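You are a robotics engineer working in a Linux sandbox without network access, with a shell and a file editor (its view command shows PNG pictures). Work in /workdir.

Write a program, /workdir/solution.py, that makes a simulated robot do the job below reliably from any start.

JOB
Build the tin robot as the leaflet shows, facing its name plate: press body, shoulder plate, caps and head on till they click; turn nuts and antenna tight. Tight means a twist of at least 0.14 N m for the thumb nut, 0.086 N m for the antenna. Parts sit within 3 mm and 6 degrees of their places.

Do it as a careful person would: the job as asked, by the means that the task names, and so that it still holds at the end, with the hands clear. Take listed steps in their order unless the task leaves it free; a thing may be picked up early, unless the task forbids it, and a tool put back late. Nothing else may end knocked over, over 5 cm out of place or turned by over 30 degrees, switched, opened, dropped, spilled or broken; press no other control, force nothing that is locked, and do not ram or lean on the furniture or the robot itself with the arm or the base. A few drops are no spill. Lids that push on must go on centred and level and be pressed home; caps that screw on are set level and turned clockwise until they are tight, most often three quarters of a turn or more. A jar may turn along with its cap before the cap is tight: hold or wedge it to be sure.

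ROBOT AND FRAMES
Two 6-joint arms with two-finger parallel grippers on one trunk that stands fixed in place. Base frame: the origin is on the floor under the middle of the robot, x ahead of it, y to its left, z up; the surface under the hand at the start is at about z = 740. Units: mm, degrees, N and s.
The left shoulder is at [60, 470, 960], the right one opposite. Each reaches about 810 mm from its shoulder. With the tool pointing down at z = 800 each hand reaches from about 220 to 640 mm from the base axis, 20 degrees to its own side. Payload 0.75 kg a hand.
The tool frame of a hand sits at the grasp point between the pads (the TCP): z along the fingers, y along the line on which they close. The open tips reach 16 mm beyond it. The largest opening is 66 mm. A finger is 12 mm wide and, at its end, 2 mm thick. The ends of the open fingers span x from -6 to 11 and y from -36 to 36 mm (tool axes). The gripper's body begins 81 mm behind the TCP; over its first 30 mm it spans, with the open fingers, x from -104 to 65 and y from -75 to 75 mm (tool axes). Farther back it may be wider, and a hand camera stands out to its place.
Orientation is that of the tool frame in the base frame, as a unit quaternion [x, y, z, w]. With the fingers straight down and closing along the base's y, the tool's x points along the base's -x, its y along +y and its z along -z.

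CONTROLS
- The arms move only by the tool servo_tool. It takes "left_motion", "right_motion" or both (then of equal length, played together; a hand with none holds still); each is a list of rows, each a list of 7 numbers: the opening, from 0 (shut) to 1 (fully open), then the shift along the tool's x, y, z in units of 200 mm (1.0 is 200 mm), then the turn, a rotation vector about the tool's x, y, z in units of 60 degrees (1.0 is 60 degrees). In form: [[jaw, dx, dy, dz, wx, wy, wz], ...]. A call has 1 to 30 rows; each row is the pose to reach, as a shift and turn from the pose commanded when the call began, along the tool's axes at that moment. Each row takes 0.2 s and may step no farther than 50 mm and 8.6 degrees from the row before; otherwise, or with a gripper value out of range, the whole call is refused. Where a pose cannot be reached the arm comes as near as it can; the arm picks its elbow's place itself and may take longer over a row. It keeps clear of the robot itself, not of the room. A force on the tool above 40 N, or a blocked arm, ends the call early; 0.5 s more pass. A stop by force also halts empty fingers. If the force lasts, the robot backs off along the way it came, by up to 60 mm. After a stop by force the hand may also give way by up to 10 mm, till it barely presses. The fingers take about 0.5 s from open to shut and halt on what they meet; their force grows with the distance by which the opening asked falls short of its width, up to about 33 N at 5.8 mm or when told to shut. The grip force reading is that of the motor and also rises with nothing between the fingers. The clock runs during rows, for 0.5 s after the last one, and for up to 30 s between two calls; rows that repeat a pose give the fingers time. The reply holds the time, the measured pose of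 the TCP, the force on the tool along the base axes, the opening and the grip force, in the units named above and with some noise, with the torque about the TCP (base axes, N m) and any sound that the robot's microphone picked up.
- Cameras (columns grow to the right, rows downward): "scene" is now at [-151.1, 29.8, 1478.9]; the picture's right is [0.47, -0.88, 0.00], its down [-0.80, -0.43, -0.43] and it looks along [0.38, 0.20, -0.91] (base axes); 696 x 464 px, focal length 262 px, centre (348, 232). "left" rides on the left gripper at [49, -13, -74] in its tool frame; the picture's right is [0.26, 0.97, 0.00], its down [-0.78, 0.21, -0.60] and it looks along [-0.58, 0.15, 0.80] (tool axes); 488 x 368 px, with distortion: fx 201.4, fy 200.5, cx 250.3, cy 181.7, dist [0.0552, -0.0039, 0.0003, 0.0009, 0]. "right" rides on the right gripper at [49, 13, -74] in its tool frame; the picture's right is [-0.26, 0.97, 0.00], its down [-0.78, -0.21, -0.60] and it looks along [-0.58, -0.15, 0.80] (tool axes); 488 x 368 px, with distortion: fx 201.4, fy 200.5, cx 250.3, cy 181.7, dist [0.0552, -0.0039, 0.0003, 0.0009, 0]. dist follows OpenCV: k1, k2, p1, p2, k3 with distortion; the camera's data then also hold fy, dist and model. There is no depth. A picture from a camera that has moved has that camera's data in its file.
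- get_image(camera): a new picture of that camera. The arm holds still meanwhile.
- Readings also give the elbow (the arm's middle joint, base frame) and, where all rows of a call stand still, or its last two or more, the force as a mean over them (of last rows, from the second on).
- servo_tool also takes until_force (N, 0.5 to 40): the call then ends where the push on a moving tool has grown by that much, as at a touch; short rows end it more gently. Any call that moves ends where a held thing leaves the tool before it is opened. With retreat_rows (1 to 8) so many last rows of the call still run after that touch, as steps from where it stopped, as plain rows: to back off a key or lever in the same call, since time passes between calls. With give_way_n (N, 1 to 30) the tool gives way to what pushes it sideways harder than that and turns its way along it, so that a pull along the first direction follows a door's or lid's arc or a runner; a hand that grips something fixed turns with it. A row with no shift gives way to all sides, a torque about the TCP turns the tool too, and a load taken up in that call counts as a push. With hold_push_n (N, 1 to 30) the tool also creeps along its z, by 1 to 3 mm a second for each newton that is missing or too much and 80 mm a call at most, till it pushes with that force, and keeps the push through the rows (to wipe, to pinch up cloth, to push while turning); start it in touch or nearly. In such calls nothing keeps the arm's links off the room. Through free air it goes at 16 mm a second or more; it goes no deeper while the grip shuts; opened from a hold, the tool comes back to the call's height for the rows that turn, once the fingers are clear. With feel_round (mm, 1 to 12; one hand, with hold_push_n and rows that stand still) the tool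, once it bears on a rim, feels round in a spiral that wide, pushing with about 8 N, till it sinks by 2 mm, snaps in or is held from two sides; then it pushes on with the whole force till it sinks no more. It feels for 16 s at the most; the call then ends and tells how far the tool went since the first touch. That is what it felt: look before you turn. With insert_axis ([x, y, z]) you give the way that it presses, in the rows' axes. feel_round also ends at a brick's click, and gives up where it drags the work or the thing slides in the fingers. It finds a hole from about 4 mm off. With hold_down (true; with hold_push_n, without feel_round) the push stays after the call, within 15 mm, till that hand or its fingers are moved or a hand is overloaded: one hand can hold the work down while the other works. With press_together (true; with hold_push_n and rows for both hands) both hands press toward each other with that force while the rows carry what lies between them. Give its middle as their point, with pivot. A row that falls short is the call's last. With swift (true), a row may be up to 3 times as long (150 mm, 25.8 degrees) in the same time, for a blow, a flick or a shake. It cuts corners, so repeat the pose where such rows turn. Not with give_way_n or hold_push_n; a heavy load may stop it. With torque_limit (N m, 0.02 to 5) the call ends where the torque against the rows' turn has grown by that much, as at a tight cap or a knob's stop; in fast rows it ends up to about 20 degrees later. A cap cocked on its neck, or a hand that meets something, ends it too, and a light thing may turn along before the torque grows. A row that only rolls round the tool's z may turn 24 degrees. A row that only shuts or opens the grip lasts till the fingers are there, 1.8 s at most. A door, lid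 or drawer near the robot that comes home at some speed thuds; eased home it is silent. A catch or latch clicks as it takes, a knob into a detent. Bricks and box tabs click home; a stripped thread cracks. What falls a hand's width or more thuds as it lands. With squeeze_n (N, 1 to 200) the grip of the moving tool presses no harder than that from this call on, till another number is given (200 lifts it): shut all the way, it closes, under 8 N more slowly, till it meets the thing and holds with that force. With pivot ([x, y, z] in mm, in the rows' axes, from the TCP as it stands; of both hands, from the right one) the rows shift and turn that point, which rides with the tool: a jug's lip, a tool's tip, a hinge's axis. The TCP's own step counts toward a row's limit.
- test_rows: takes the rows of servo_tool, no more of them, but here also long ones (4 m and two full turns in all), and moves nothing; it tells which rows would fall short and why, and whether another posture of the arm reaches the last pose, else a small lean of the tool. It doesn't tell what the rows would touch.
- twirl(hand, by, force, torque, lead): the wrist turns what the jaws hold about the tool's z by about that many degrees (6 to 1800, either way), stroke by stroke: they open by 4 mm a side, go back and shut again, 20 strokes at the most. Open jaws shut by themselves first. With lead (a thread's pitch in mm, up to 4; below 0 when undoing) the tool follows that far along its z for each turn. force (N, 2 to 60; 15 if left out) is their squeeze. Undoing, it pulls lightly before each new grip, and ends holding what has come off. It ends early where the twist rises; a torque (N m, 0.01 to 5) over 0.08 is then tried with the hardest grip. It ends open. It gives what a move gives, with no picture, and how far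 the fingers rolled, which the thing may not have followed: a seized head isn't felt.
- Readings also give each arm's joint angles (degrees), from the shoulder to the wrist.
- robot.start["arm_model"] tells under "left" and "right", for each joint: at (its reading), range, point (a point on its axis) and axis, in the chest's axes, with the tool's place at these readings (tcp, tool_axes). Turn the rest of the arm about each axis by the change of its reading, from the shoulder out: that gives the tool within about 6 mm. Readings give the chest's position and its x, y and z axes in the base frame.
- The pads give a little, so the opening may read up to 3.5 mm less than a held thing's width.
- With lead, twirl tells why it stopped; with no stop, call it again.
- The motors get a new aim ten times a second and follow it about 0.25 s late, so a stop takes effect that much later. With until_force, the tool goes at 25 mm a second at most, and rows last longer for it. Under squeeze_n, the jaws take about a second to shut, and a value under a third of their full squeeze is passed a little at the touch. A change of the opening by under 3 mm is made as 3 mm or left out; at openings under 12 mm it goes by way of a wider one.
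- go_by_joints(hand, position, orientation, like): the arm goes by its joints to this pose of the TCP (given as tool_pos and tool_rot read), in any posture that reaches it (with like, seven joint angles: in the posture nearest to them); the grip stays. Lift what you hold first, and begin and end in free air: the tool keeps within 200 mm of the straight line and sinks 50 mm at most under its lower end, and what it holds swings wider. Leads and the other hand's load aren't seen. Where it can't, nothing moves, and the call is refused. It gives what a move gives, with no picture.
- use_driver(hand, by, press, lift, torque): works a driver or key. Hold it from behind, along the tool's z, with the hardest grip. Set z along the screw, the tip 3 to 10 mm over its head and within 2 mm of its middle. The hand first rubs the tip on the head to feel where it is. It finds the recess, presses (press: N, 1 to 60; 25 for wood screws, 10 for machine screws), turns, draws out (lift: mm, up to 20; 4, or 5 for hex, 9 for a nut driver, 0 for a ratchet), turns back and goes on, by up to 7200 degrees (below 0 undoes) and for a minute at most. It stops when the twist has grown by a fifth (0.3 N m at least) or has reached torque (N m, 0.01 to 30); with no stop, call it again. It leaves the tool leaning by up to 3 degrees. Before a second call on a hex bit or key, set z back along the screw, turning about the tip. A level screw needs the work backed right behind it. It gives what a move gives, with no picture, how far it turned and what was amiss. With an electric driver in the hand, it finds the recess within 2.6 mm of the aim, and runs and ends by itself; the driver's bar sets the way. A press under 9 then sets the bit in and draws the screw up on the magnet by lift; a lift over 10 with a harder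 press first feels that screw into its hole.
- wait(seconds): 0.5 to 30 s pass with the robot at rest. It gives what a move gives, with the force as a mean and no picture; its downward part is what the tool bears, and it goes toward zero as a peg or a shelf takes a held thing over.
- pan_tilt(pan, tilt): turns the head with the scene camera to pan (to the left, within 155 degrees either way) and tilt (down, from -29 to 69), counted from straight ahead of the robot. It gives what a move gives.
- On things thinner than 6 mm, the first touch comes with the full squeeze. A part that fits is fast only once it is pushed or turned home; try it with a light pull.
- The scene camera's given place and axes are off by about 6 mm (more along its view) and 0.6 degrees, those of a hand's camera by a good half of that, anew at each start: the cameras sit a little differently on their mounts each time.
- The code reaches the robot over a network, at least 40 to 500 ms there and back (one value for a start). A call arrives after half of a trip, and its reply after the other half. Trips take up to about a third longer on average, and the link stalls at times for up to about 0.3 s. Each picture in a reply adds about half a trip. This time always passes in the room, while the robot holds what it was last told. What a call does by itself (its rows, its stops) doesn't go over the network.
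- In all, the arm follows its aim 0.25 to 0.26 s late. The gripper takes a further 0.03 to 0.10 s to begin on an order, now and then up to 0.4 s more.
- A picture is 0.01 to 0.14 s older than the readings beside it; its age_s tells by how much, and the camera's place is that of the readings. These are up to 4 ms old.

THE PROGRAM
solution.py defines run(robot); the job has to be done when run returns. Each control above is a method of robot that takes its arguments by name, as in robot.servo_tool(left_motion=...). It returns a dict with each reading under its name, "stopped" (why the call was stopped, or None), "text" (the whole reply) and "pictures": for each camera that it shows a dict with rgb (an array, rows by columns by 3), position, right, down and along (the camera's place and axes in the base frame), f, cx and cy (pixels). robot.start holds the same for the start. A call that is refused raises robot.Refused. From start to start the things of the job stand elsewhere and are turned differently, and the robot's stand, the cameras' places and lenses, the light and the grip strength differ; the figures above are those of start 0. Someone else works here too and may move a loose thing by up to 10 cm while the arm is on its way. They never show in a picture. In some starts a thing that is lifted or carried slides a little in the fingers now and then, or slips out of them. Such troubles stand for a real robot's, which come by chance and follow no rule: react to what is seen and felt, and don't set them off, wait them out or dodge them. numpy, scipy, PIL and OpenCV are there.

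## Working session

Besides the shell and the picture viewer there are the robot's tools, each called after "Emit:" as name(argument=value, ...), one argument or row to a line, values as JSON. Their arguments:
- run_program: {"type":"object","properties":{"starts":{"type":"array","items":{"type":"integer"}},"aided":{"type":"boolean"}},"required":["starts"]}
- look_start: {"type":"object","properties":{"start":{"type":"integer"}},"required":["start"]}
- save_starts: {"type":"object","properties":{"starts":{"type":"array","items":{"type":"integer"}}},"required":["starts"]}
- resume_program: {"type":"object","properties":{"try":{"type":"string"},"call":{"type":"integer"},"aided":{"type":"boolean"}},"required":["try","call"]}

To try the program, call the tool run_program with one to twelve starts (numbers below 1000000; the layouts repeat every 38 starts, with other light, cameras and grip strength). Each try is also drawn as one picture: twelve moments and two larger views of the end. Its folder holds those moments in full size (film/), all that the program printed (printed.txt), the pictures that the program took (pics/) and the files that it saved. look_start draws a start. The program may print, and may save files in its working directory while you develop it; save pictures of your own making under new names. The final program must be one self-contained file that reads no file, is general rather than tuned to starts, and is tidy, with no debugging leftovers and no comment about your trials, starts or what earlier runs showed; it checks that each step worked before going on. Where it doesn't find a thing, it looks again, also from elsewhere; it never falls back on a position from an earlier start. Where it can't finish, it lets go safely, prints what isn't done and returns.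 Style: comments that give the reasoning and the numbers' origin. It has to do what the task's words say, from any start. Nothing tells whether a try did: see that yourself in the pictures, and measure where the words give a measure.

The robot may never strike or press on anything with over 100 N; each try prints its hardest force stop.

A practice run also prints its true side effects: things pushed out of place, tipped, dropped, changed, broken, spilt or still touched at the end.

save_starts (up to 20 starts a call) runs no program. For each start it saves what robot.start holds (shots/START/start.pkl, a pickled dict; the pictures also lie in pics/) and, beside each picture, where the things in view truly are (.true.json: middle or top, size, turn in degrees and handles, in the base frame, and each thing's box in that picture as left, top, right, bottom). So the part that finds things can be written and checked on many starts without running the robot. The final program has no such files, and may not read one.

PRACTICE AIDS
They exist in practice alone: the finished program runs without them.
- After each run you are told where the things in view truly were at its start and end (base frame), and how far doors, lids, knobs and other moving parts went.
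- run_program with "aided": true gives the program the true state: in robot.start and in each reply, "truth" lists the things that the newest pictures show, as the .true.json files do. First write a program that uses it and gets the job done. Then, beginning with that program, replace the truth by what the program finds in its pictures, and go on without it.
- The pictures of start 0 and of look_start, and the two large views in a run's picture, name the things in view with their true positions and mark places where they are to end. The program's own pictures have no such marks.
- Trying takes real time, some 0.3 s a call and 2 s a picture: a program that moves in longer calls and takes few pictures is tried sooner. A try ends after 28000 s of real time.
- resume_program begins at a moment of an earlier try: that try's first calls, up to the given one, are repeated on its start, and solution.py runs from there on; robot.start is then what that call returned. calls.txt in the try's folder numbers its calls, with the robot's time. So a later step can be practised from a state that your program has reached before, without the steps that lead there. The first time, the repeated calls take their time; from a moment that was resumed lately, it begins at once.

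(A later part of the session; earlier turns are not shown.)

```bash
cd /workdir && cat src/h_handle.py src/j_job.py
```

```text
# ---------------------------------------------------------------------------
# Picking parts up and setting them down, till the left hand holds one as it is to go on.
# ---------------------------------------------------------------------------

PAD = np.array([3.0, 0.0, 12.2])    # The middle of the pads in the tool's axes, 4 mm from the fingertips.
STEEPEST = 56                       # With more lean than this, the cameras come down to the table.


class Grip:
    """Two faces to take a part by. A grip that isn't `final` only serves to move or turn the part.

    A `flat` grip is for a thin part that has fallen over: the fingertips' corners take it by its edges.
    With it, the part has to be let go `short` of its place, as the fingers are in the way."""

    def __init__(self, centre, axis, width, final=True, room=22.0, pad=PAD, flat=False, short=0.0):
        self.centre, self.axis, self.width, self.final = np.array(centre, float), axis, width, final
        self.room, self.pad, self.flat, self.short = room, pad, flat, short


ON_AXIS = PAD * [0, 1, 1]           # What is to be twirled has to sit on the wrist's axis.
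GRIPS = {
    # A rod slips out of the narrow fingertips when the stand is slid, so it is taken 16 mm deeper, and aslant.
    'stand': [Grip((s * 22, 6, 41), X, 5.6, room=14, pad=PAD - 16 * Z) for s in BOTH],
    'foot': [Grip((0, 0, 9), Y, 56.4), Grip((0, 0, 9), X, 31.4, False)],
    'leg': [Grip((0, 0, 36), X, 24), Grip((0, 0, 41), X, 24, False, pad=PAD + 1.5 * Z)],
    'hip': [Grip((0, 0, 9.8), Y, 45.1, room=12), Grip((0, 0, 2.5), Y, 56, False)],
    'nut': [Grip((0, 0, 8.5), X, 19.4, pad=ON_AXIS)],
    # The body lies on its only side that is narrow enough for the fingers, so it is turned by a side wall.
    'body': [Grip((0, 0, 62), Y, 56)] + [Grip((x, y, z), X, 4, False, 18) for y, z, x in product((-12, 12), (66, 6), (-38, 38))],
    'motor': [Grip((0, 0, 30), X, 35.2), Grip((0, 0, 30), Y, 25.3), Grip((0, 0, 17), X, 35.2, False),
              Grip((0, 0, 17), Y, 25.3, False)],
    # Held at the outer end of its wing, the key leaves room for a hand that leans over the body.
    'key': [Grip((2, 0, 4), Y, 3.8), Grip((6, 0, 9), Y, 3.8), Grip((0, 0, 10), X, 25.4, room=14, flat=True, short=11.5)],
    'panel': [Grip((0, 0, 30), Y, 3.8), Grip((0, 0, 29), X, 55.8, flat=True)],
    'shoulder': [Grip((0, 0, 29), Y, 11.8), Grip((0, 0, 29), X, 11.8)],
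    'arm': [Grip((0, 0, 8.5), X, 20.8), Grip((0, -30, 8), X, 14.3, False)],
    'cap': [Grip((0, 0, 6.5), X, 21)],
    'ring': [Grip((0, 0, 6), X, 29.8)],
    # The pads have to cover the head's round ears, or they slide off them.
    'head': [Grip((0, 0, 28), Y, 41.6), Grip((0, 0, 20.3), X, 53.8, False, pad=PAD - 5 * Z)],
    'crown': [Grip((0, 0, 6), X, 31.4), Grip((0, 0, 3.5), X, 31.4, False)],
    'antenna': [Grip((0, 0, 8.5), X, 17.4, pad=ON_AXIS)],
}


class Grasp:
    """A grip with a direction for the hand; H is the tool's pose in the part's frame.

    The hand is spun about the part's z, skewed off the faces, and tilted about the line that it shuts on.
    A slewed grasp is also turned off the faces about the direction `up`; it only serves to fetch a far part nearer."""

    def __init__(self, grip, spin, tilt, skew=0, slew=0, up=Z, room=None):
        self.grip, self.spin, self.tilt, self.skew, self.slew = grip, spin, tilt, skew, slew
        self.across = turn(Z, spin)[:3, :3] @ grip.axis
        axes = turn(up, slew)[:3, :3] @ np.c_[np.cross(self.across, -Z), self.across, -Z]
        self.H = pose(grip.centre, axes) @ turn(X, skew) @ turn(Y, tilt) @ shift(*-grip.pad)
        self.gape = min(grip.width / math.cos(slew * RAD) + (room or grip.room) + 0.3 * abs(slew), Arm.FULL)


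@cache
def grasps(kind):
    spins = range(0, 360, ROUND if REPEAT.get(kind) == ROUND or kind == 'stand' else 180)
    # What stands in the rack can't be turned, but has some play in its slot; a skew gives 20 mm more reach.
    skews = (0, -6, 6) if kind in RACKED else (0,)
    tilts = [*range(-170, 181, 10), -55, -45, 45, 55]
    return [Grasp(grip, spin, tilt, skew) for grip in GRIPS[kind] for spin in spins for tilt in tilts for skew in skews
            if not grip.flat or abs(tilt) >= 40 and not skew]


class Handler(Finder):
    BACK = 45.0     # The hand looks from this far before a grasp, and leaves by as much.

    def tool_for(self, P, grasp):
        """The tool's pose for a grasp, lifted where a fingertip would come within 1.3 mm of the table."""
        T = P @ grasp.H
        lowest = apply(T, [(x, y * grasp.grip.width / 2, 16.2) for x in (-1.3, 8.6) for y in BOTH])[:, 2].min()
        return raised(T, np.clip(TABLE_Z + 1.3 - lowest, 0, 7 if grasp.grip.flat else 3))

    def room(self, arm, part, P, grasp, obstacles):
        """The readings for a grasp of the part at P, and the least gap on the way in; None if it can't be done."""
        T = self.tool_for(P, grasp)
        q = arm.posture(T)
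        if q is None:
            return None
        way = [q] + [arm.posture(U, q, 2.0) for U in (T @ shift(0, 0, -20), T @ shift(0, 0, -self.BACK), raised(T, 30))]
        if any(p is None for p in way):
            return None
        gape = grasp.gape
        balls = np.concatenate([arm.balls(p, gape) for p in way[:3]])
        if balls[:, 2].min() < TABLE_Z + 1.5 or part.shape.gaps(apply(inv(P), balls[:, :3]), balls[:, 3]).min() < 0:
            return None
        # The fingertips may come close to the table; for this test they are lifted off it.
        balls[:, 2] = np.maximum(balls[:, 2], np.where(balls[:, 3] < 5, TABLE_Z + 12, 0))
        gap = self.gaps(arm, balls, obstacles, ()).min()
        return (q, gap) if gap > 2.5 else None

    def holds(self, arm, part, P, obstacles, options):
        """Yields those of the grasps that the arm can take the part by, with their costs; upright and near ones first."""
        if not options:
            return
        tools = P @ np.array([g.H for g in options])
        wrists = tools[:, :3, 3] - tools[:, :3, 2] * arm.linkage.hand - arm.linkage.shoulder
        lean, span = np.degrees(np.arccos(np.clip(-tools[:, 2, 2], -1, 1))), np.linalg.norm(wrists, axis=1)
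        # The camera is best on the shoulder's side of the hand, where the wrist's roll is in its middle.
        roll = np.abs(wrap(np.degrees(np.arctan2(-tools[:, 1, 0], -tools[:, 0, 0]) - np.arctan2(wrists[:, 1], wrists[:, 0]))))
        costs = lean + 0.1 * roll + 0.3 * np.maximum(span - 560, 0) + 0.2 * np.maximum(300 - span, 0)
        costs += [6 * abs(grasp.skew) + abs(grasp.slew) + 3 * GRIPS[part.kind].index(grasp.grip)
                  + 100 * grasp.grip.flat for grasp in options]
        for k in np.argsort(costs):
            if lean[k] < STEEPEST and span[k] < 605 and abs(tools[k, 2, 1]) < 0.2:
                found = self.room(arm, part, P, options[k], obstacles)
                if found:
                    yield costs[k] + 3 * max(10 - found[1], 0), options[k]

    def best_holds(self, arm, part, obstacles, options, count=8):
        return sorted(islice(self.holds(arm, part, part.T, obstacles, options), count), key=lambda hold: hold[0])

    def spots(self, part, arm, obstacles):
        """Free places on the table for the part: near it, and well within the left arm's reach."""
        grid = np.stack(np.meshgrid(np.arange(200, 720, 15.0), np.arange(-600, 850, 15.0)), -1).reshape(-1, 2)
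        radius = np.linalg.norm(np.sort(part.shape.high - part.shape.low)[1:]) / 2
        grid = grid[self.beyond_table(grid) < -min(radius, 35) - 20]
        P, gaps = np.c_[grid, np.full(len(grid), TABLE_Z + 10)], np.full(len(grid), 30.0)
        for T, shape in obstacles:
            gaps = np.minimum(gaps, shape.gaps(apply(inv(T), P), np.full(len(P), radius)))
        reach, own = (np.linalg.norm(grid - a.linkage.shoulder[:2], axis=1) for a in (self.left, arm))
        costs = (0.15 * np.linalg.norm(grid - part.centre[:2], axis=1) - 2 * gaps + np.maximum(reach - 520, 0)
                 + 0.5 * np.maximum(320 - reach, 0) + 0.3 * np.maximum(own - 560, 0))
        chosen = []
        for k in np.argsort(costs):
            if gaps[k] > 10 and own[k] < 720 and all(np.linalg.norm(grid[k] - spot) > 35 for spot in chosen):
                chosen.append(grid[k])
                if len(chosen) == 30:
                    break
        return chosen

    def places(self, arm, part, grasp, up, spot, obstacles):
        """Yields the poses in which the arm can set the part down from this grasp, with `up` upward."""
        if grasp.H[:3, 2] @ up > -math.cos(STEEPEST * RAD):
            return
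        options = []
        for yaw in range(0, 360, 20):
            P = shift(*spot) @ turn(Z, yaw) @ resting(part.shape, up)
            T = P @ grasp.H
            if np.linalg.norm(T[:3, 3] - T[:3, 2] * arm.linkage.hand - arm.linkage.shoulder) < 605:
                q = arm.posture(T)
                if q is not None:
                    options.append((abs(q[3]) + 0.3 * abs(q[5]) + 2 * max(45 - q[2], 0) + max(30 - q[4], 0), yaw, P))
        for _, _, P in sorted(options)[:10]:
            found = self.room(arm, part, P, grasp, obstacles)
            if found and found[1] > 6:
                yield P

    def next_move(self, part, finals, keep_out=(), ignored=()):
        """The arm and the grasp for the part's next move, and where to set it down (None: it stays in the hand).

        `finals` are the grasps that the part can go on with. With `keep_out`, it only has to leave those shapes.
        Returns None if no move gains anything."""
        obstacles = self.obstacles([part, part.host, *ignored])
        if not keep_out:
            for _, grasp in self.best_holds(self.left, part, obstacles, finals):
                return self.left, grasp, None
        up, later, every = part.T[2, :3], self.obstacles([part]) + list(keep_out), grasps(part.kind)
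        righting = [grasp for grasp in every if grasp.H[2, 2] < -math.cos(52 * RAD)]

        def upright(grasp, lean=40):
            # Where the hand would have to lean by over 45 degrees, the part is set down aslant and rocks upright.
            way = -grasp.H[:3, 2]
            return turn(np.cross(Z, way), angle_between(way, Z) - lean)[:3, 2] if way[2] < 0.7 else Z

        def can(arms, P, options):
            return any(next(self.holds(arm, part, P, later, options), None) for arm in arms)

        def nearer(P):
            reach, was = (np.linalg.norm((T[:3, 3] - self.left.linkage.shoulder)[:2]) for T in (P, part.T))
            return up[2] < 0.9 or bool(keep_out) or reach < was - 40 or can([self.left], P, every[::7]) and not can([self.left], part.T, every)

        # In the order of how much a move gains: which grasps serve, which way is up then, and what must hold there.
        aims = [(righting, upright, lambda P: can([self.left], P, finals)), (righting, upright, nearer)]
        if part.kind in RACKED and up[2] < 0.9:
            aims = [(every, lambda grasp: up, lambda P: can([self.left], P, finals))]
        if up[2] < -0.5:
            # What lies upside down is first set on its side; what can't stand there, aslant on an edge, to tip upright.
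            lean = 52 if len(RESTS[part.kind]) == 2 else 40
            aims.append(([g for g in every if 0.5 < g.H[2, 2] < 0.65], lambda grasp: upright(grasp, lean), lambda P: True))
        if up[2] < 0.9:
            aims.append((every, lambda grasp: up, lambda P: can(self.arms, P, righting)))
        slewed = (Grasp(g.grip, g.spin, g.tilt, 0, slew, up) for g in every for slew in (0, -15, 15, -30, 30, -45, 45)
                  if abs(g.across @ up) < 0.1 and g.H[:3, 2] @ up < -0.5 and (g.grip.width > 5 or not slew) and part.host is None)
        aims.append((slewed, lambda grasp: up, lambda P: can(self.arms, P, righting)))
        for options, upward, serves in aims:
            options = list(options)
            picks = [(cost, arm, grasp) for arm in self.arms for cost, grasp in self.best_holds(arm, part, obstacles, options)]
            # A hand that leans reaches farther, so such grasps are tried too, after the best.
            picks += [(cost + 100, arm, grasp) for arm in self.arms for cost, grasp in
                      self.best_holds(arm, part, obstacles, [g for g in options if abs(g.tilt) >= 30], 4)]
            spots = {arm: self.spots(part, arm, later) for arm in {pick[1] for pick in picks}}
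            for first, last in ((0, 4), (4, 30)):
                for _, arm, grasp in sorted(picks, key=lambda pick: pick[0]):
                    for spot in spots[arm][first:last]:
                        tries = 1 if REPEAT.get(part.kind) == ROUND and upward(grasp) is Z else 5
                        for P in islice(self.places(arm, part, grasp, upward(grasp), spot, later), tries):
                            if serves(settled(part.shape, P)):
                                return arm, grasp, P
        return None

    def sight(self, arm, part, search):
        """Measures a loose part from where the hand is."""
        self.belief.loosen(part.guess, [1, 1, 0, 0, 0, 1.5] if part.host is None else np.full(6, 0.3))
        together = [part] + [part.host] * (part.host is not None)
        if self.look([arm], together, reaches=(8, 4, 2), search=search)[part] < FOUND + 0.1:
            if part.built and part.host:
                raise Trouble('the %s is not seen in its place' % part.kind)
            self.seek(arm, part)

    def close_on(self, arm, part, grasp):
        """Grips the part. Returns False, with the hand still empty, if the part isn't where it was."""
        planned, grip = part.T, grasp.grip
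        self.park(arm.other)
        self.travel(arm, arm.posture(self.tool_for(planned, grasp) @ shift(0, 0, -self.BACK), None, 0.5), Arm.FULL)
        for search in (24, 0, 0):
            before = part.T
            self.sight(arm, part, search)
            T = self.tool_for(part.T, grasp)
            if (np.linalg.norm(part.centre - apply(planned, part.shape.centre)) > 25
                    or not self.room(arm, part, part.T, grasp, self.obstacles([part, part.host]))):
                return False
            change = to_step(inv(before) @ part.T)
            if np.linalg.norm(change[:3]) < 3 and np.linalg.norm(change[3:]) < 6:
                break
            arm.glide(T @ shift(0, 0, -35))
        part.ups = RESTS[part.kind]
        # On a part that lies flat, the fingertips brush the table.
        T = raised(T, -2 * grip.flat)
        arm.land(T @ shift(0, 0, -30), T, 5, grasp.gape, not grip.flat)
        miss = to_step(inv(T) @ arm.T)
        note('  grasp miss', miss, arm.force, arm.bias)
        if miss[2] < -4 - grip.flat:
            arm.glide(T @ shift(0, 0, -self.BACK))
            raise Trouble('the fingers met something on the way to the %s' % part.kind)
        arm.grip(0)
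        for height in (2, 4):
            # Fingers that stay too wide have caught a wider step of the part, just below the grip.
            if arm.opening > grip.width + 1.5 and not grasp.slew and not grip.flat:
                note('  too wide', arm.opening)
                arm.grip(grasp.gape)
                arm.land(raised(T, height + 8), raised(T, height), 3)
                arm.grip(0)
        # The pads give, so the opening reads up to 3.5 mm under the width.
        if not max(grip.width - 5, 0.3) < arm.opening < (grasp.gape - 3 if grasp.slew else grip.width + 1.5):
            width = arm.opening
            arm.grip(grasp.gape)
            arm.glide(arm.T @ shift(0, 0, -self.BACK))
            raise Trouble('the fingers shut to %.1f mm on the %s' % (width, part.kind))
        return True

    def pick(self, arm, part, grasp):
        if not self.close_on(arm, part, grasp):
            return False
        # The shutting fingers centre the part and square it up.
        held, grip = inv(arm.T) @ part.T, grasp.grip
        middle, across = apply(held, grip.centre), held[:3, :3] @ grasp.across
        squared = turn(np.cross(across, Y), angle_between(across, Y) * (0.6 if grasp.slew else 1))
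        held = shift(middle[0], 0, middle[2]) @ squared @ shift(*-middle) @ held
        self.put(part, arm, held, [1.2, 0.3, 0.8, 1.5, 2, 1], grip.pad)
        arm.grasp = grasp
        arm.glide(raised(arm.T, 30), step=10)
        self.gauge([arm], part)
        return True

    def empty(self, arm):
        width = arm.grasp.grip.width
        return arm.opening < max(min(width - 6, 0.7 * width), 0.3)

    def gauge(self, viewers, part, beside=(), enough=0.62):
        """Measures how the part sits in the hand. Till `enough` of its edges are found, it tries slides and swings."""
        arm = part.host
        if self.empty(arm):
            raise Trouble('the %s has left the fingers' % part.kind)
        if arm.grasp.slew:
            return
        for viewer in viewers:
            viewer.shoot()
        self.belief.loosen(part.guess, [0.6, 0.1, 0.6, 0.5, 1, 0.3])
        start, results = self.belief.save(), []
        slides = [(0, 0, 0)] + [(x, z, a) for a in (0, -12, 12) for x, z in ((0, 4), (4, 2), (-4, 2), (0, 8), (0, -4))]
        for x, z, angle in slides:
            self.belief.restore(start)
            if results:
                self.belief.loosen(part.guess, [2, 0.5, 2, 2, 6, 2])
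                part.guess.move([x, 0, z, 0, angle, 0])
            results.append((self.fit(viewers, [part, *beside], (8, 4, 2))[part], self.belief.save()))
            if results[-1][0] > enough:
                break
            if len(results) == 1 and part in self.hidden:
                return
        found, best = max(results, key=lambda result: result[0] + 0.08 * (result is results[0]))
        self.belief.restore(best)
        note('  in hand', to_step(arm.grasp.H @ inv(arm.T) @ part.T), arm.opening)
        if found < FOUND:
            raise Trouble('the %s is not seen in the fingers' % part.kind)

    def let_go(self, arm, gape, back):
        arm.grip(gape)
        arm.glide(arm.T @ shift(0, 0, -back), step=12)

    def lowered(self, arm, P):
        """The part's pose P, turned about the upright so that the hand keeps the heading that was planned for it."""
        M = P @ arm.grasp.H @ inv(arm.T) @ arm.held.T @ inv(P)
        middle = shift(*apply(P, arm.held.shape.centre))
        return middle @ turn(Z, heading([M[0, 0] + M[1, 1], M[1, 0] - M[0, 1]])) @ inv(middle) @ P

    def set_down(self, arm, P, blind=False):
        part = arm.held
        self.park(arm.other)
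        start = arm.posture(raised(self.lowered(arm, P) @ inv(part.T) @ arm.T, 25), None, 0.5)
        if start is None:
            raise Trouble('the %s can not be set down as it is held' % part.kind)
        self.travel(arm, start)
        if not blind:
            self.gauge([arm], part)
        P = self.lowered(arm, P)
        T = P @ inv(part.T) @ arm.T
        # It is aimed 1 mm into the table, so that the part surely stands before the fingers open.
        arm.land(raised(T, 15), raised(T, -1), 3, free=False)
        note('  set down miss', to_step(inv(T) @ arm.T), arm.force)
        P = shift(*((part.centre - apply(P, part.shape.centre)) * [1, 1, 0])) @ P
        self.lay(part, settled(part.shape, P), 2, 3 + abs(arm.grasp.slew) / 2)
        self.let_go(arm, arm.grasp.gape, self.BACK)
        if 0.17 < part.T[2, 2] < (1.1 if part.kind in RACKED else 0.9):
            point = part.centre
            self.lose(part)
            self.inspect(point)
            if not part.guess:
                raise Trouble('the %s was not seen again after it tipped over' % part.kind)

    def put_away(self, arm):
        """Sets down what the hand holds, whichever way it can; how it then lies has to be seen anew."""
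        part = arm.held
        obstacles = self.obstacles()
        spots = self.spots(part, arm, obstacles)
        for up in [Z, *RESTS[part.kind]]:
            for P in islice((P for spot in spots for P in self.places(arm, part, arm.grasp, up, spot, obstacles)), 1):
                self.set_down(arm, P, blind=True)
                part.ups = RESTS[part.kind]
                return
        raise Trouble('there is no place to set the %s down' % part.kind)

    def loose(self):
        return [part for part in self.parts if part.host is None and not part.built and part.kind != 'rack']

    def upright_grasps(self, part):
        return [g for g in grasps(part.kind) if g.grip.final and not g.tilt]

    def make_room(self, part, finals, keep_out):
        """Moves away a loose neighbour that keeps the hands from the part. Returns False if there is none."""
        others = [other for other in self.loose() if other is not part]
        move = self.next_move(part, finals, keep_out, others)
        hands_room = [(shift(*part.centre[:2], TABLE_Z), Shape(rod(360, 0, 100, BLACK)))]
        for other in others if move else []:
            if not self.room(move[0], part, part.T, move[1], [(other.T, other.shape)]):
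                note('blocker', other.kind, other.centre)
                self.fetch(other, self.upright_grasps(other), [*keep_out, *hands_room], False)
                return True
        return False

    def fetch(self, part, finals, keep_out=(), may_clear=True):
        """Moves the part till the left hand holds it by a final grasp, or till it has left the shapes `keep_out`."""
        for _ in range(8):
            move = self.next_move(part, finals, keep_out)
            if move is None:
                if may_clear and self.make_room(part, finals, keep_out):
                    continue
                raise Trouble('no hand can get at the %s' % part.kind)
            arm, grasp, place = move
            note('move', part.kind, arm.side, grasp.grip.centre, grasp.spin, grasp.tilt, grasp.slew, part.centre, place is not None and place[:3, 3])
            if self.pick(arm, part, grasp):
                if place is None:
                    return
                self.set_down(arm, place)
                if keep_out:
                    return
        raise Trouble('the %s could not be brought to hand' % part.kind)


# ---------------------------------------------------------------------------
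# The job: the leaflet's steps in turn, each tried again from a fresh look when it fails.
# ---------------------------------------------------------------------------

class Job(Builder):
    TRIES = 7

    def choose(self, step):
        """The nearest loose part for the step, after a look at the table."""
        kin = [part for part in self.kit if part.kind == step.kind and not part.built]
        self.take_stock([])
        if not any(part in self.parts for part in kin):
            self.take_stock([part.root for part in kin])
        kin = [part for part in kin if part in self.parts]
        if not kin:
            raise Trouble('the %s was not found' % step.kind)
        return min(kin, key=lambda part: np.linalg.norm(part.centre - self.left.linkage.shoulder))

    def set_up(self):
        self.take_stock(self.kit)
        if not self.built('stand').guess:
            raise Trouble('the stand was not found')
        self.prepare_site()
        note_stage(self, 'set up')

    def carry_out(self, step):
        """Takes up the step where the last attempt left it."""
        arm, viewers = self.left, []
        if not (step.part and step.part.built):
            if not arm.held:
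                step.part = self.choose(step)
                self.fetch(step.part, self.final_grasps(step))
                arm.clicks = 0
                note_stage(self, 'held ' + step.kind)
            viewers = self.put_on(step)
            if step.finish == 'press':
                self.press(step)
            if step.finish == 'screw':
                self.seat(step, [0.3, 0.3, 1, 0.3, 0.3, 1], step.stop)
            else:
                self.leave(step)
        elif step.finish == 'screw':
            if not self.hover(step):
                raise Trouble('the left hand can not get at the %s again' % step.kind)
            self.locate(step, [arm])
            self.take_hold(step)
        if step.finish == 'screw':
            self.screw(step)
        elif not self.verify(step, viewers):
            self.look_for(step)
        self.park(self.right)
        step.done = True
        note_stage(self, 'done ' + step.kind)

    def look_for(self, step):
        """The part is not seen in its place. If it isn't on the table either, the light has hidden it."""
        part = step.part
        part.built = False
        self.lose(part)
        self.take_stock([part])
        if part.guess:
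            raise Trouble('the %s has fallen off' % part.kind)
        print('The %s is not clearly seen in its place, but it is nowhere else.' % part.kind)
        self.seat(step, [0.7, 0.7, 1.5, 0.7, 0.7, 2.5])

    def straighten(self):
        """Tightening the antenna swings the head round in its neck; the arms have as much play."""
        for step in reversed(self.steps):
            if step.kind in SWINGING:
                self.belief.loosen(step.part.guess, [0.7, 0.7, 0.7, 1, 1, 3])
                self.verify(step, [])

    def back_off(self, arm):
        """Draws an empty hand out from between things, along its fingers if it can."""
        if arm.jaw < arm.opening + 2:
            arm.grip(arm.opening + 12)
        if self.gaps(arm, arm.balls(), self.obstacles()).min() < 15:
            for T in (arm.T @ shift(0, 0, -35), raised(arm.T, 35)):
                if arm.posture(T, arm.q, 0.5) is not None:
                    arm.glide(T, step=10)
                    break

    def recover(self, thorough):
        """Brings both hands into free air, empty. What came from the rack can't stand, so it is kept at first."""
        step = next((step for step in self.steps if not step.done), None)
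        for arm in self.arms:
            part = arm.held
            if part and self.empty(arm):
                self.lose(part)
            if not arm.held:
                self.back_off(arm)
            elif step and part is step.part and self.built(step.host).guess:
                distance, error = self.whereabouts(step)
                if distance < step.gates[0] + self.HOVER and np.linalg.norm(error[:3]) < 15:
                    self.draw_out(step)
        for arm in self.arms:
            if arm.held and (thorough or arm.held.kind not in RACKED):
                self.put_away(arm)

    def attempt(self, action, *arguments):
        for tries in range(self.TRIES):
            try:
                if tries:
                    self.recover(tries > 1)
                return action(*arguments)
            except (Trouble, ArithmeticError, LookupError, ValueError) as trouble:
                print('Trouble: %s.' % trouble)
                note_error(trouble)
                note_stage(self, 'TROUBLE %s' % trouble)
        raise Trouble('it failed %d times over' % self.TRIES)

    def finish(self):
        self.recover(True)
        for arm in self.arms:
            self.park(arm)

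    def run(self):
        try:
            self.attempt(self.set_up)
            for step in self.steps:
                if not step.done:
                    self.attempt(self.carry_out, step)
            self.attempt(self.straighten)
            print('The robot is built.')
        except Trouble as trouble:
            left = [step.kind for step in self.steps if not step.done] or ['the squaring of the head']
            print('Giving up, as %s. Not done: %s.' % (trouble, ', '.join(left)))
        try:
            self.attempt(self.finish)
        except Trouble:
            print('The hands could not be taken clear.')


def run(robot):
    Job(robot).run()
```

```bash
cd /workdir && cat src/e_arm.py src/f_scene.py
```

```text
# ---------------------------------------------------------------------------
# Moving an arm. Targets are true poses of the tool; the commands lead them by
# the joints' sag and friction.
# ---------------------------------------------------------------------------

class Trouble(Exception):
    """A step did not go as meant; the message says what was seen or felt."""


def floats(values):
    return np.asarray(values, float).tolist()


def finger_balls():
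    """Balls (x, y, z, radius) that fill the finger on the tool's +y side, with its pad at y = 0."""
    balls = []
    for z in (15.2, 12, 8, 3, -4, -13, -24, -37, -52, -70):
        t = min((16.2 - z) / 71.2, 1)
        inner, outer = 6.8 * t, 1.8 + 29.2 * t
        r = (outer - inner) / 2
        balls += [(x, inner + r, z, r) for x in np.linspace(-1.3 - 24.7 * t + r, 8.6 + 16 * t - r, 3)]
    return np.array(balls)


FINGER_BALLS = finger_balls()
# The rail, the large camera, the small camera and the motors, each about 5 mm over size.
PALM_BALLS = np.array([(x, y, -99, 24) for x in (-16, 16) for y in (-55, -28, 0, 28, 55)]
                      + [(-80, 0, -112, 36), (-48, 0, -128, 30), (52, -11, -84, 20), (52, 11, -84, 20),
                         (0, 0, -138, 42), (0, 0, -178, 42)], float)


def moved(T, balls):
    return np.c_[apply(T, balls[:, :3]), balls[:, 3]]


class Arm:
    ROW_SHIFT, ROW_TURN = 48.0, 8.2     # Just under what servo_tool allows a row.
    FULL, GIRTH = 66.0, 45.0            # The largest opening, and the radius of the arm's links.
    # Degrees that each joint gives for 1 N m, from the torque that is read against the joints' lag.
    GIVE = np.array([0.17, 0.135, 0.14, 0.7, 0.7, 4.0])

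    def __init__(self, robot, side, belief):
        self.robot, self.side, self.belief = robot, side, belief
        self.linkage = Linkage(robot.start, side)
        self.tool = belief.add(TrueTool(self.linkage), TrueTool.SPREAD)
        self.take(robot.start)
        self.picture = Picture(robot.start['pictures'][side])
        self.told_mount = inv(self.linkage.tool(self.q)) @ self.picture.read
        self.mount = belief.add(Guess(self.told_mount), [2.5, 2.5, 3.5, 0.3, 0.3, 0.3])
        self.jaw, self.held, self.other = self.FULL, None, None
        self.bias, self.clicks, self.calls = np.zeros(6), 0, 0
        self.lose_aim()

    @property
    def q(self):
        return self.tool.q

    @property
    def T(self):
        return self.tool.link()[0]

    def refine(self, q, read):
        """The joints are read to 0.1 degree, nearly 1 mm at the hand; the tool's pose tells them ten times finer."""
        T, slopes = self.linkage.slopes(q)
        q = q + np.linalg.solve(slopes.T @ slopes + 0.1 * np.eye(6), slopes.T @ to_step(inv(T) @ read))
        if self.q is not None:
            keep = np.r_[np.ones(18), np.full(6, math.exp(-np.abs(q - self.q).sum() / 150 - 0.002))]
            self.tool.value = self.tool.value * keep
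            self.belief.loosen(self.tool, TrueTool.SPREAD * np.sqrt(1 - keep ** 2), keep)
        self.tool.q = q

    def take(self, reply):
        """Takes over the readings of a reply."""
        own = {key[len(self.side) + 1:]: value for key, value in reply.items() if key.startswith(self.side + '_')}
        self.refine(np.delete(own['joint angles'], 2), pose(own['tool_pos'], Rotation.from_quat(own['tool_rot']).as_matrix()))
        self.opening, self.grip_force = own['opening'], own['gripper_force']
        self.force = np.array(own.get('mean force', own['contact_force']), float)
        self.twist = -self.T[:3, 2] @ own['ft_torque']      # Positive where something resists a clockwise roll.

    def call(self, control, **arguments):
        try:
            reply = getattr(self.robot, control)(**arguments)
        except self.robot.Refused as refusal:
            raise Trouble('%s was refused: %s' % (control, refusal))
        self.take(reply)
        self.other.take(reply)
        self.text = reply['text']
        self.clicks += 'heard' in self.text and any(sound in self.text.split('heard')[1] for sound in ('snap', 'click'))
        self.stopped = reply['stopped'] or next((key for key in reply if 'out of reach' in key), None)

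    def shoot(self):
        self.picture = Picture(self.robot.get_image(camera=self.side)['pictures'][self.side], self.picture.table_tint)
        self.refine(self.q, self.picture.read @ inv(self.told_mount))
        return self.picture

    def balls(self, q=None, opening=None):
        """Balls that fill the arm; those of the fingers come first."""
        q = self.q if q is None else q
        T, _, points = self.linkage.frames(q + self.tool.value[:6])
        finger = FINGER_BALLS + [0, (self.opening if opening is None else opening) / 2, 0, 0]
        links = np.r_[np.linspace(points[3], points[2], 7), np.linspace(points[2], points[1], 5)[1:3]]
        return np.r_[moved(self.tool.at(q)[0], np.r_[finger, finger * [1, -1, 1, 1], PALM_BALLS]),
                     np.c_[links, np.full(len(links), self.GIRTH)]]

    def posture(self, T, near=None, spare=4.0):
        """The readings for a true pose, or None. The wrist stays bent one way, clear of its dead point,
        and the elbow keeps 16 degrees of bend; `spare` degrees are left to the joints' limits."""
        found = [q for q in self.tool.readings(T, spare) if q[4] > 4 + 2 * spare and abs(q[3]) < 110
                 and q[2] - self.linkage.kink > 8 + 2 * spare]
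        return found[0] if found and (near is None or np.abs(found[0] - near).max() < 60) else None

    def line(self, poses, step, near):
        """Readings along straight lines through true poses, `step` mm apart."""
        path = [near]
        for A, B in zip([poses[0]] + poses, poses):
            span = to_step(inv(A) @ B)
            n = math.ceil(max(np.linalg.norm(span[:3]) / step, np.linalg.norm(span[3:]) / min(6, 1 + step / 3), 1))
            for k in range(1, n + 1):
                path.append(self.posture(blend(A, B, k / n), path[-1], 0.5))
                if path[-1] is None:
                    raise Trouble('a straight move is out of reach of the %s arm' % self.side)
        return path[1:]

    def command(self, q, lean):
        """The command that brings the joints to rest at q, when they come from the sides that `lean` tells."""
        sag, drag = self.linkage.sag_and_drag(q)
        return q - sag + lean * drag - self.bias

    def lose_aim(self):
        """After a call that set its own course, the command is taken to be where the arm would rest."""
        self.lean, self.sure = np.zeros(6), False
        self.aim = self.command(self.q, self.lean)

    def regain_aim(self):
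        """Rows count from the last command, which a move by the joints makes known again. In free air only."""
        T = self.linkage.tool(self.aim)
        self.call('go_by_joints', hand=self.side, position=floats(T[:3, 3]), like=floats(np.insert(self.aim, 2, 0)),
                  orientation=floats(Rotation.from_matrix(T[:3, :3]).as_quat()))
        self.sure, self.calls = not self.stopped, 0

    def split(self, aims):
        """Puts in as many commands as it takes to keep each step within the limits of a row."""
        out, last = [], self.aim
        for aim in aims:
            n = 1
            while True:
                between = np.linspace(last, aim, n + 1)
                poses = [self.linkage.tool(q) for q in between]
                steps = np.array([to_step(inv(A) @ B) for A, B in zip(poses, poses[1:])])
                excess = max(np.linalg.norm(steps[:, :3], axis=1).max() / self.ROW_SHIFT,
                             np.linalg.norm(steps[:, 3:], axis=1).max() / self.ROW_TURN)
                if excess <= 1:
                    break
                n = max(n + 1, int(n * excess))
            out += list(between[1:])
            last = aim
        return out

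    def play(self, aims, jaw=None, **options):
        """Sends rows through these commands, with the opening in mm. Any early end is a Trouble."""
        self.jaw = self.jaw if jaw is None else min(jaw, self.FULL)
        aims = self.split(aims)
        while aims:
            start = inv(self.linkage.tool(self.aim))
            steps = np.array([to_step(start @ self.linkage.tool(aim)) for aim in aims[:30]])
            # A rotation vector wraps round at 180 degrees, so a call ends before that.
            steps = steps[np.logical_and.accumulate(np.linalg.norm(steps[:, 3:], axis=1) < 170)]
            rows = np.c_[np.full(len(steps), self.jaw / self.FULL), steps / np.repeat([200, 60], 3)]
            self.call('servo_tool', **{self.side + '_motion': floats(rows)}, **options)
            self.aim, aims, self.calls = aims[len(rows) - 1], aims[len(rows):], self.calls + 1
            note_joints(self)
            if self.stopped:
                self.lose_aim()
                raise Trouble('the %s arm was stopped: %s' % (self.side, self.stopped))

    def lead(self, path, last):
        """The commands that draw the joints along a path of readings; a joint that hardly moves keeps its lean."""
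        aims = []
        for q in path:
            moving = np.abs(q - last) > 0.15
            self.lean, last = np.where(moving, np.sign(q - last), self.lean), np.where(moving, q, last)
            aims.append(self.command(q, self.lean))
        return aims

    def glide(self, *poses, step=20.0, jaw=None):
        """Moves along straight lines."""
        self.play(self.lead(self.line([self.T, *poses], step, self.q)[1:], self.q), jaw)

    def land(self, start, end, step, jaw=None, free=True):
        """Moves from `start` to `end` so that it arrives within a millimetre.

        A joint stops anywhere within its band of friction, unless it is drawn there from a known side.
        So every joint is first wound back beyond that band. A landing in free air also teaches the bias."""
        path = self.line([start, end], step, self.q)
        travel = path[-1] - path[0]
        self.lean = np.where(np.abs(travel) > [0.5, 0.1, 0.1, 0.5, 0.5, 0.5], np.sign(travel), [1, 1, 1, 1, 0, 1])
        back = self.command(path[0], -self.lean) - self.lean * np.maximum(0.3 - 0.3 * np.abs(travel), 0)
        self.play([back, back] + [self.command(q, self.lean) for q in path[1:]], jaw)
        if free and self.sure:
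            self.bias += 0.3 * np.clip(self.q - path[-1], -0.4, 0.4)

    def bend(self, force):
        """What to add to the command for the tool to push with this force (N, base axes) and in no other way."""
        T, axes, points = self.linkage.frames(self.q)
        return self.GIVE * (np.cross(axes, T[:3, 3] - points) @ force) / 1000

    def grip(self, jaw, **options):
        self.play([self.aim], jaw, **options)

    def roll(self, by, rate, **options):
        """Turns the wrist alone, clockwise by so many degrees, `rate` to a row. Returns whether it was stopped."""
        count = max(math.ceil(abs(by) / rate), 1)
        rows = [[self.jaw / self.FULL, 0, 0, 0, 0, 0, float(by * k / count / 60)] for k in range(1, count + 1)]
        self.call('servo_tool', **{self.side + '_motion': rows}, **options)
        self.aim = self.aim + [0, 0, 0, 0, 0, by * self.linkage.sign]
        if self.stopped:
            self.lose_aim()
        return bool(self.stopped)


# ---------------------------------------------------------------------------
# What the program knows of the table, and how the arms move over it.
# ---------------------------------------------------------------------------

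def downward(point, yaw=0.0, pitch=0.0):
    """A tool pointing down with its camera behind it as it faces `yaw`; `pitch` swings the fingers ahead."""
    return shift(*point) @ turn(Z, yaw) @ turn(Y, 180 - pitch)


def raised(T, height):
    return shift(0, 0, height) @ T


class Part:
    """A thing on the table, in a hand or in its place; its chain leads from the base frame to it."""

    def __init__(self, kind):
        self.kind, self.shape = kind, SHAPES[kind]
        self.guess, self.links = None, []       # It has no guess while it is missing.
        self.host = None                        # The part or arm that it rides on.
        self.built = kind == 'stand'
        self.ups = RESTS[kind][:1]              # Which of its directions may be upward.

    @property
    def chain(self):
        host = self.host
        return ([] if host is None else [host.tool] if isinstance(host, Arm) else host.chain) + self.links

    @property
    def root(self):
        return self.host.root if isinstance(self.host, Part) else self

    @property
    def T(self):
        return follow(self.chain)[0]

    @property
    def centre(self):
        return apply(self.T, self.shape.centre)


class Scene:
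    def __init__(self, robot):
        self.robot, self.belief = robot, Belief()
        self.left, self.right = self.arms = [Arm(robot, side, self.belief) for side in ('left', 'right')]
        self.left.other, self.right.other = self.right, self.left
        self.fixtures = [(np.eye(4), DECK)]     # The poses and shapes of what is only in the way.
        self.table = None                       # The outline of the table's top, as far as it was seen.
        self.kit = [Part(kind) for kind in SHAPES for _ in range(2 if kind in TWINS else 1)]
        for part in self.kit:
            if part.kind in RACKED:
                self.put(part, self.first('rack'), shift(*RACKED[part.kind]), [1, 0.5, 0.5, 2, 1, 1])
        for arm in self.arms:
            self.belief.fit(self.fingers(arm, arm, 1.0), (14, 8, 4, 2))

    @property
    def parts(self):
        """The parts whose places are known."""
        return [part for part in self.kit if part.root.guess]

    def first(self, kind):
        return next(part for part in self.kit if part.kind == kind)

    def put(self, part, host, T, spread, about=None):
        """Gives the part a new guess: T in the frame of its host, which is a part, an arm or None for the table.

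        The spread counts along the host's axes, and its turns are about the part's middle or the point `about`."""
        self.forget(part)
        middle = shift(*(apply(T, part.shape.centre) if about is None else about))
        part.guess = self.belief.add(Guess(middle), spread)
        part.host, part.links = host, [part.guess, inv(middle) @ T]
        if host in self.arms:
            host.held = part

    def lay(self, part, T, slack=3.0, spin=4.0):
        self.put(part, None, T, [slack, slack, 0.15, 0.1, 0.1, spin])
        part.ups = [T[2, :3]]

    def forget(self, part):
        self.belief.drop(part.guess)
        if part.host in self.arms:
            part.host.held = None
        part.guess, part.links, part.host = None, [], None

    def lose(self, part):
        """A part that fell or was struck may lie any way up."""
        self.forget(part)
        part.ups = RESTS[part.kind]

    # Looking.

    def fingers(self, viewer, arm, weight=0.0):
        chain = [Back(viewer.mount)] + ([] if arm is viewer else [Back(viewer.tool), arm.tool])
        return [Sighting(viewer.picture, FINGERS[s], chain + [shift(0, s * arm.opening / 2, 0)], weight) for s in BOTH]

    def sightings(self, viewer, wanted):
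        """The wanted parts as the viewer's last picture should show them, followed by all that may hide them."""
        eye = [Back(viewer.mount), Back(viewer.tool)]
        found = [Sighting(viewer.picture, part.shape, eye + part.chain) for part in wanted]
        found += [Sighting(viewer.picture, part.shape, eye + part.chain, 0.0) for part in self.parts if part not in wanted]
        found += [Sighting(viewer.picture, PALM, eye + [viewer.other.tool], 0.0)]
        return found + self.fingers(viewer, viewer) + self.fingers(viewer, viewer.other)

    def snap(self, viewer, parts, reach):
        """Shifts the guesses so that the parts cover the right colours, up to `reach` pixels away."""
        sightings = self.sightings(viewer, parts)
        offset, _ = best_shift(sightings, reach)
        first = sightings[0]
        chain = first.chain + [shift(*first.shape.centre)]
        T, cov = follow(chain)[0], self.belief.cov
        ray = viewer.picture.rays(viewer.picture.project(T[:3, 3]) + offset)[0]
        self.belief.pin(chain, pose(ray * np.linalg.norm(T[:3, 3]), T), [1.5, 1.5, 1.5, 99, 99, 99])
        self.belief.cov = cov

    def fit(self, viewers, parts, reaches=(6, 3, 2), search=0):
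        """Fits the parts to the viewers' last pictures. Returns the share of each part's edges that was found.

        A part that isn't found must not bend the calibration, so the fit is then made again without it."""
        saved = self.belief.save()
        if search:
            self.snap(viewers[0], parts, search)
        views = [self.sightings(viewer, parts) for viewer in viewers]
        jump = self.belief.fit([s for view in views for s in view], reaches)
        seen = {part: sum(view[k].seen for view in views) for k, part in enumerate(parts)}
        found = {part: sum(view[k].seen * view[k].support for view in views) / max(seen[part], 8)
                 for k, part in enumerate(parts)}
        for part in parts:
            # The side of a leg that lies mirrors the table, which hides a quarter of its edges.
            found[part] /= 0.75 if part.kind == 'leg' and abs(part.T[2, 2]) < 0.5 else 1
        note_fit(self, viewers, views, parts, found, seen, jump)
        self.hidden = [part for part in parts if seen[part] < 8]
        good = [part for part in parts if found[part] > FOUND or part in self.hidden]
        if len(good) < len(parts):
            self.belief.restore(saved)
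            if good:
                self.belief.fit([s for viewer in viewers for s in self.sightings(viewer, good)], reaches)
        return found

    def look(self, viewers, parts, **how):
        for viewer in viewers:
            viewer.shoot()
        return self.fit(viewers, parts, **how)

    def aimed(self, arm, point, axes, distance, spot=(0, -0.2)):
        """The tool's pose with these axes that has the point in view just beyond the fingertips."""
        return pose(point - axes[:3, :3] @ apply(arm.mount.value, unit([*spot, 1]) * distance), axes)

    # Keeping clear.

    def obstacles(self, skip=()):
        return [(part.T, part.shape) for part in self.parts
                if part not in skip and not isinstance(part.host, Arm)] + self.fixtures

    def load(self, arm):
        """The balls of what the arm holds, in the tool's axes."""
        return moved(inv(arm.T) @ arm.held.T, arm.held.shape.balls) if arm.held else np.zeros((0, 4))

    def gaps(self, arm, balls, obstacles, others=None):
        """How far each ball is from the table, the obstacles, the arm's own foot and the other arm (up to 30 mm)."""
        P, r = balls[:, :3], balls[:, 3]
        gaps = np.minimum(P[:, 2] - TABLE_Z - r, 30)
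        for T, shape in obstacles:
            gaps = np.minimum(gaps, shape.gaps(apply(inv(T), P), r))
        foot = np.linalg.norm(P[:, :2] - arm.linkage.shoulder[:2], axis=1) - r - 110
        gaps = np.minimum(gaps, np.where(r < Arm.GIRTH, np.maximum(foot, P[:, 2] - r - arm.linkage.shoulder[2] - 50), 30))
        if others is None:
            others = np.r_[arm.other.balls(), moved(arm.other.T, self.load(arm.other))]
        if len(others):
            # The robot refuses moves that bring its arms within some 20 mm of each other.
            gaps = np.minimum(gaps, (cdist(P, others[:, :3]) - others[:, 3]).min(1) - r - 20)
        return gaps

    def free(self, arm, corners, obstacles, margin, ends=(0, -1)):
        """Whether a path of readings keeps the margin clear of everything, or as much as its given ends allow."""
        path = [corners[0]]
        for a, b in zip(corners, corners[1:]):
            path += list(np.linspace(a, b, 2 + int((np.abs(b - a) * [10, 10, 7, 4, 4, 2]).sum() / 14))[1:])
        load, opening = self.load(arm), max(arm.opening, arm.jaw)
        balls = np.array([np.r_[arm.balls(q, opening), moved(arm.tool.at(q)[0], load)] for q in path])
        gaps = self.gaps(arm, balls.reshape(-1, 4), obstacles).reshape(len(path), -1)
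        wanted = np.full(gaps.shape, margin)
        for end in ends:
            away = np.linalg.norm(balls[..., :3] - balls[end, :, :3], axis=2)
            wanted = np.minimum(wanted, gaps[end].min() - 1.5 + 0.12 * away)
        return (gaps >= wanted).all()

    def exits(self, arm, q, height, obstacles, margin):
        """Yields free ways from q up to a height: straight up, toward the shoulder or out to a side."""
        T = arm.tool.at(q)[0]
        inward = heading(arm.linkage.shoulder - T[:3, 3])
        for angle, length in ((0, 0), (0, 50), (90, 60), (-90, 60), (180, 60), (0, 120), (60, 130), (-60, 130), (0, 220)):
            aside = shift(*(turn(Z, inward + angle)[:3, 0] * length))
            low, top = (arm.posture(aside @ raised(T, max(z - T[2, 3], 0)), q, 1.0) for z in (0, height))
            for way in ([q, top], [q, low, top]):
                if all(p is not None for p in way) and self.free(arm, way, obstacles, margin, [0]):
                    yield way
                    break

    def route(self, arm, goal):
        """The lowest free path: a part that slips has the least way to fall."""
        obstacles = self.obstacles()
        for margin in (15.0, 7.0):
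            if self.free(arm, [arm.q, goal], obstacles, margin):
                return [goal]
            for height in (815, 860, 910, 970, 1040, 1120):
                ups, downs = (list(islice(self.exits(arm, q, height, obstacles, margin), 3)) for q in (arm.q, goal))
                for up, down in product(ups, downs):
                    if self.free(arm, [up[-1], down[-1]], obstacles, margin):
                        return up[1:] + down[::-1]
        return None

    def travel(self, arm, goal, jaw=None):
        """Takes the arm through free air to these readings; the other arm makes way if need be."""
        if goal is None:
            raise Trouble('a place is out of reach of the %s arm' % arm.side)
        # Each call counts from the one before, so the command drifts: by a millimetre in ten calls.
        if not arm.sure or arm.calls > 10 and not arm.held:
            arm.regain_aim()
        corners = self.route(arm, goal)
        if corners is None and not self.parked(arm.other) and not arm.other.held:
            self.park(arm.other)
            corners = self.route(arm, goal)
        if corners is None:
            raise Trouble('no free way was found for the %s arm' % arm.side)
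        aims, last = [], arm.q
        for q in corners:
            if np.abs(q - last).max() > 0.2 or q is goal:
                # The arm follows 0.25 s late; a repeated row keeps it from cutting the corner.
                aims += arm.lead([q], last) * (1 if q is goal else 2)
                last = q
        arm.play(aims, jaw)

    def rest_posture(self, arm):
        """High up and on the arm's own side, with the wrist rolled as it is."""
        inward = -np.sign(arm.linkage.shoulder[1])
        return np.array([arm.linkage.sign * inward * 10, -12, 100, 0, 85, arm.q[5]])

    def parked(self, arm):
        return np.abs(arm.q - self.rest_posture(arm)).max() < 4

    def park(self, arm):
        if not self.parked(arm):
            goal = self.rest_posture(arm)
            if self.route(arm, goal) is None:
                raise Trouble('the %s arm has no free way out' % arm.side)
            self.travel(arm, goal)

    def watch(self, viewer, point, subjects, worker_postures=()):
        """Brings the viewer's camera to where it sees the most of the subjects from the side, clear of the other arm."""
        worker, obstacles = viewer.other, self.obstacles()
        others = np.concatenate([worker.balls(q) for q in [worker.q, *worker_postures]]
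                                + [moved(worker.T, self.load(worker))])
        facing = heading(point - viewer.linkage.shoulder)
        sightings = [s for s in self.sightings(viewer, subjects) if s.chain[1:2] and isinstance(s.chain[1], Back)]
        places = [follow(s.chain[2:])[0] for s in sightings]
        own, options = self.fingers(viewer, viewer), []
        for yaw in facing + np.arange(-75, 76, 15):
            for pitch in (45, 30, 15, 60):
                for distance in (190, 215, 240, 280):
                    T = self.aimed(viewer, point, downward(point, yaw, pitch), distance)
                    q = viewer.posture(T)
                    if q is None or self.gaps(viewer, viewer.balls(q), obstacles, others).min() < 12:
                        continue
                    for s, place in zip(sightings, places):
                        s.chain = [inv(T @ viewer.mount.value) @ place]
                    lay_out(sightings + own, 5)
                    merit = np.sqrt([s.weights.sum() for s in sightings[:len(subjects)]]).prod() ** (1 / len(subjects))
                    options.append((merit * (1 - np.abs(q - viewer.q).sum() / 3000), q))
                    break
        for _, q in sorted(options, key=lambda option: -option[0])[:4]:
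            if self.route(viewer, q) is not None:
                self.travel(viewer, q, Arm.FULL)
                return True
        return False
```

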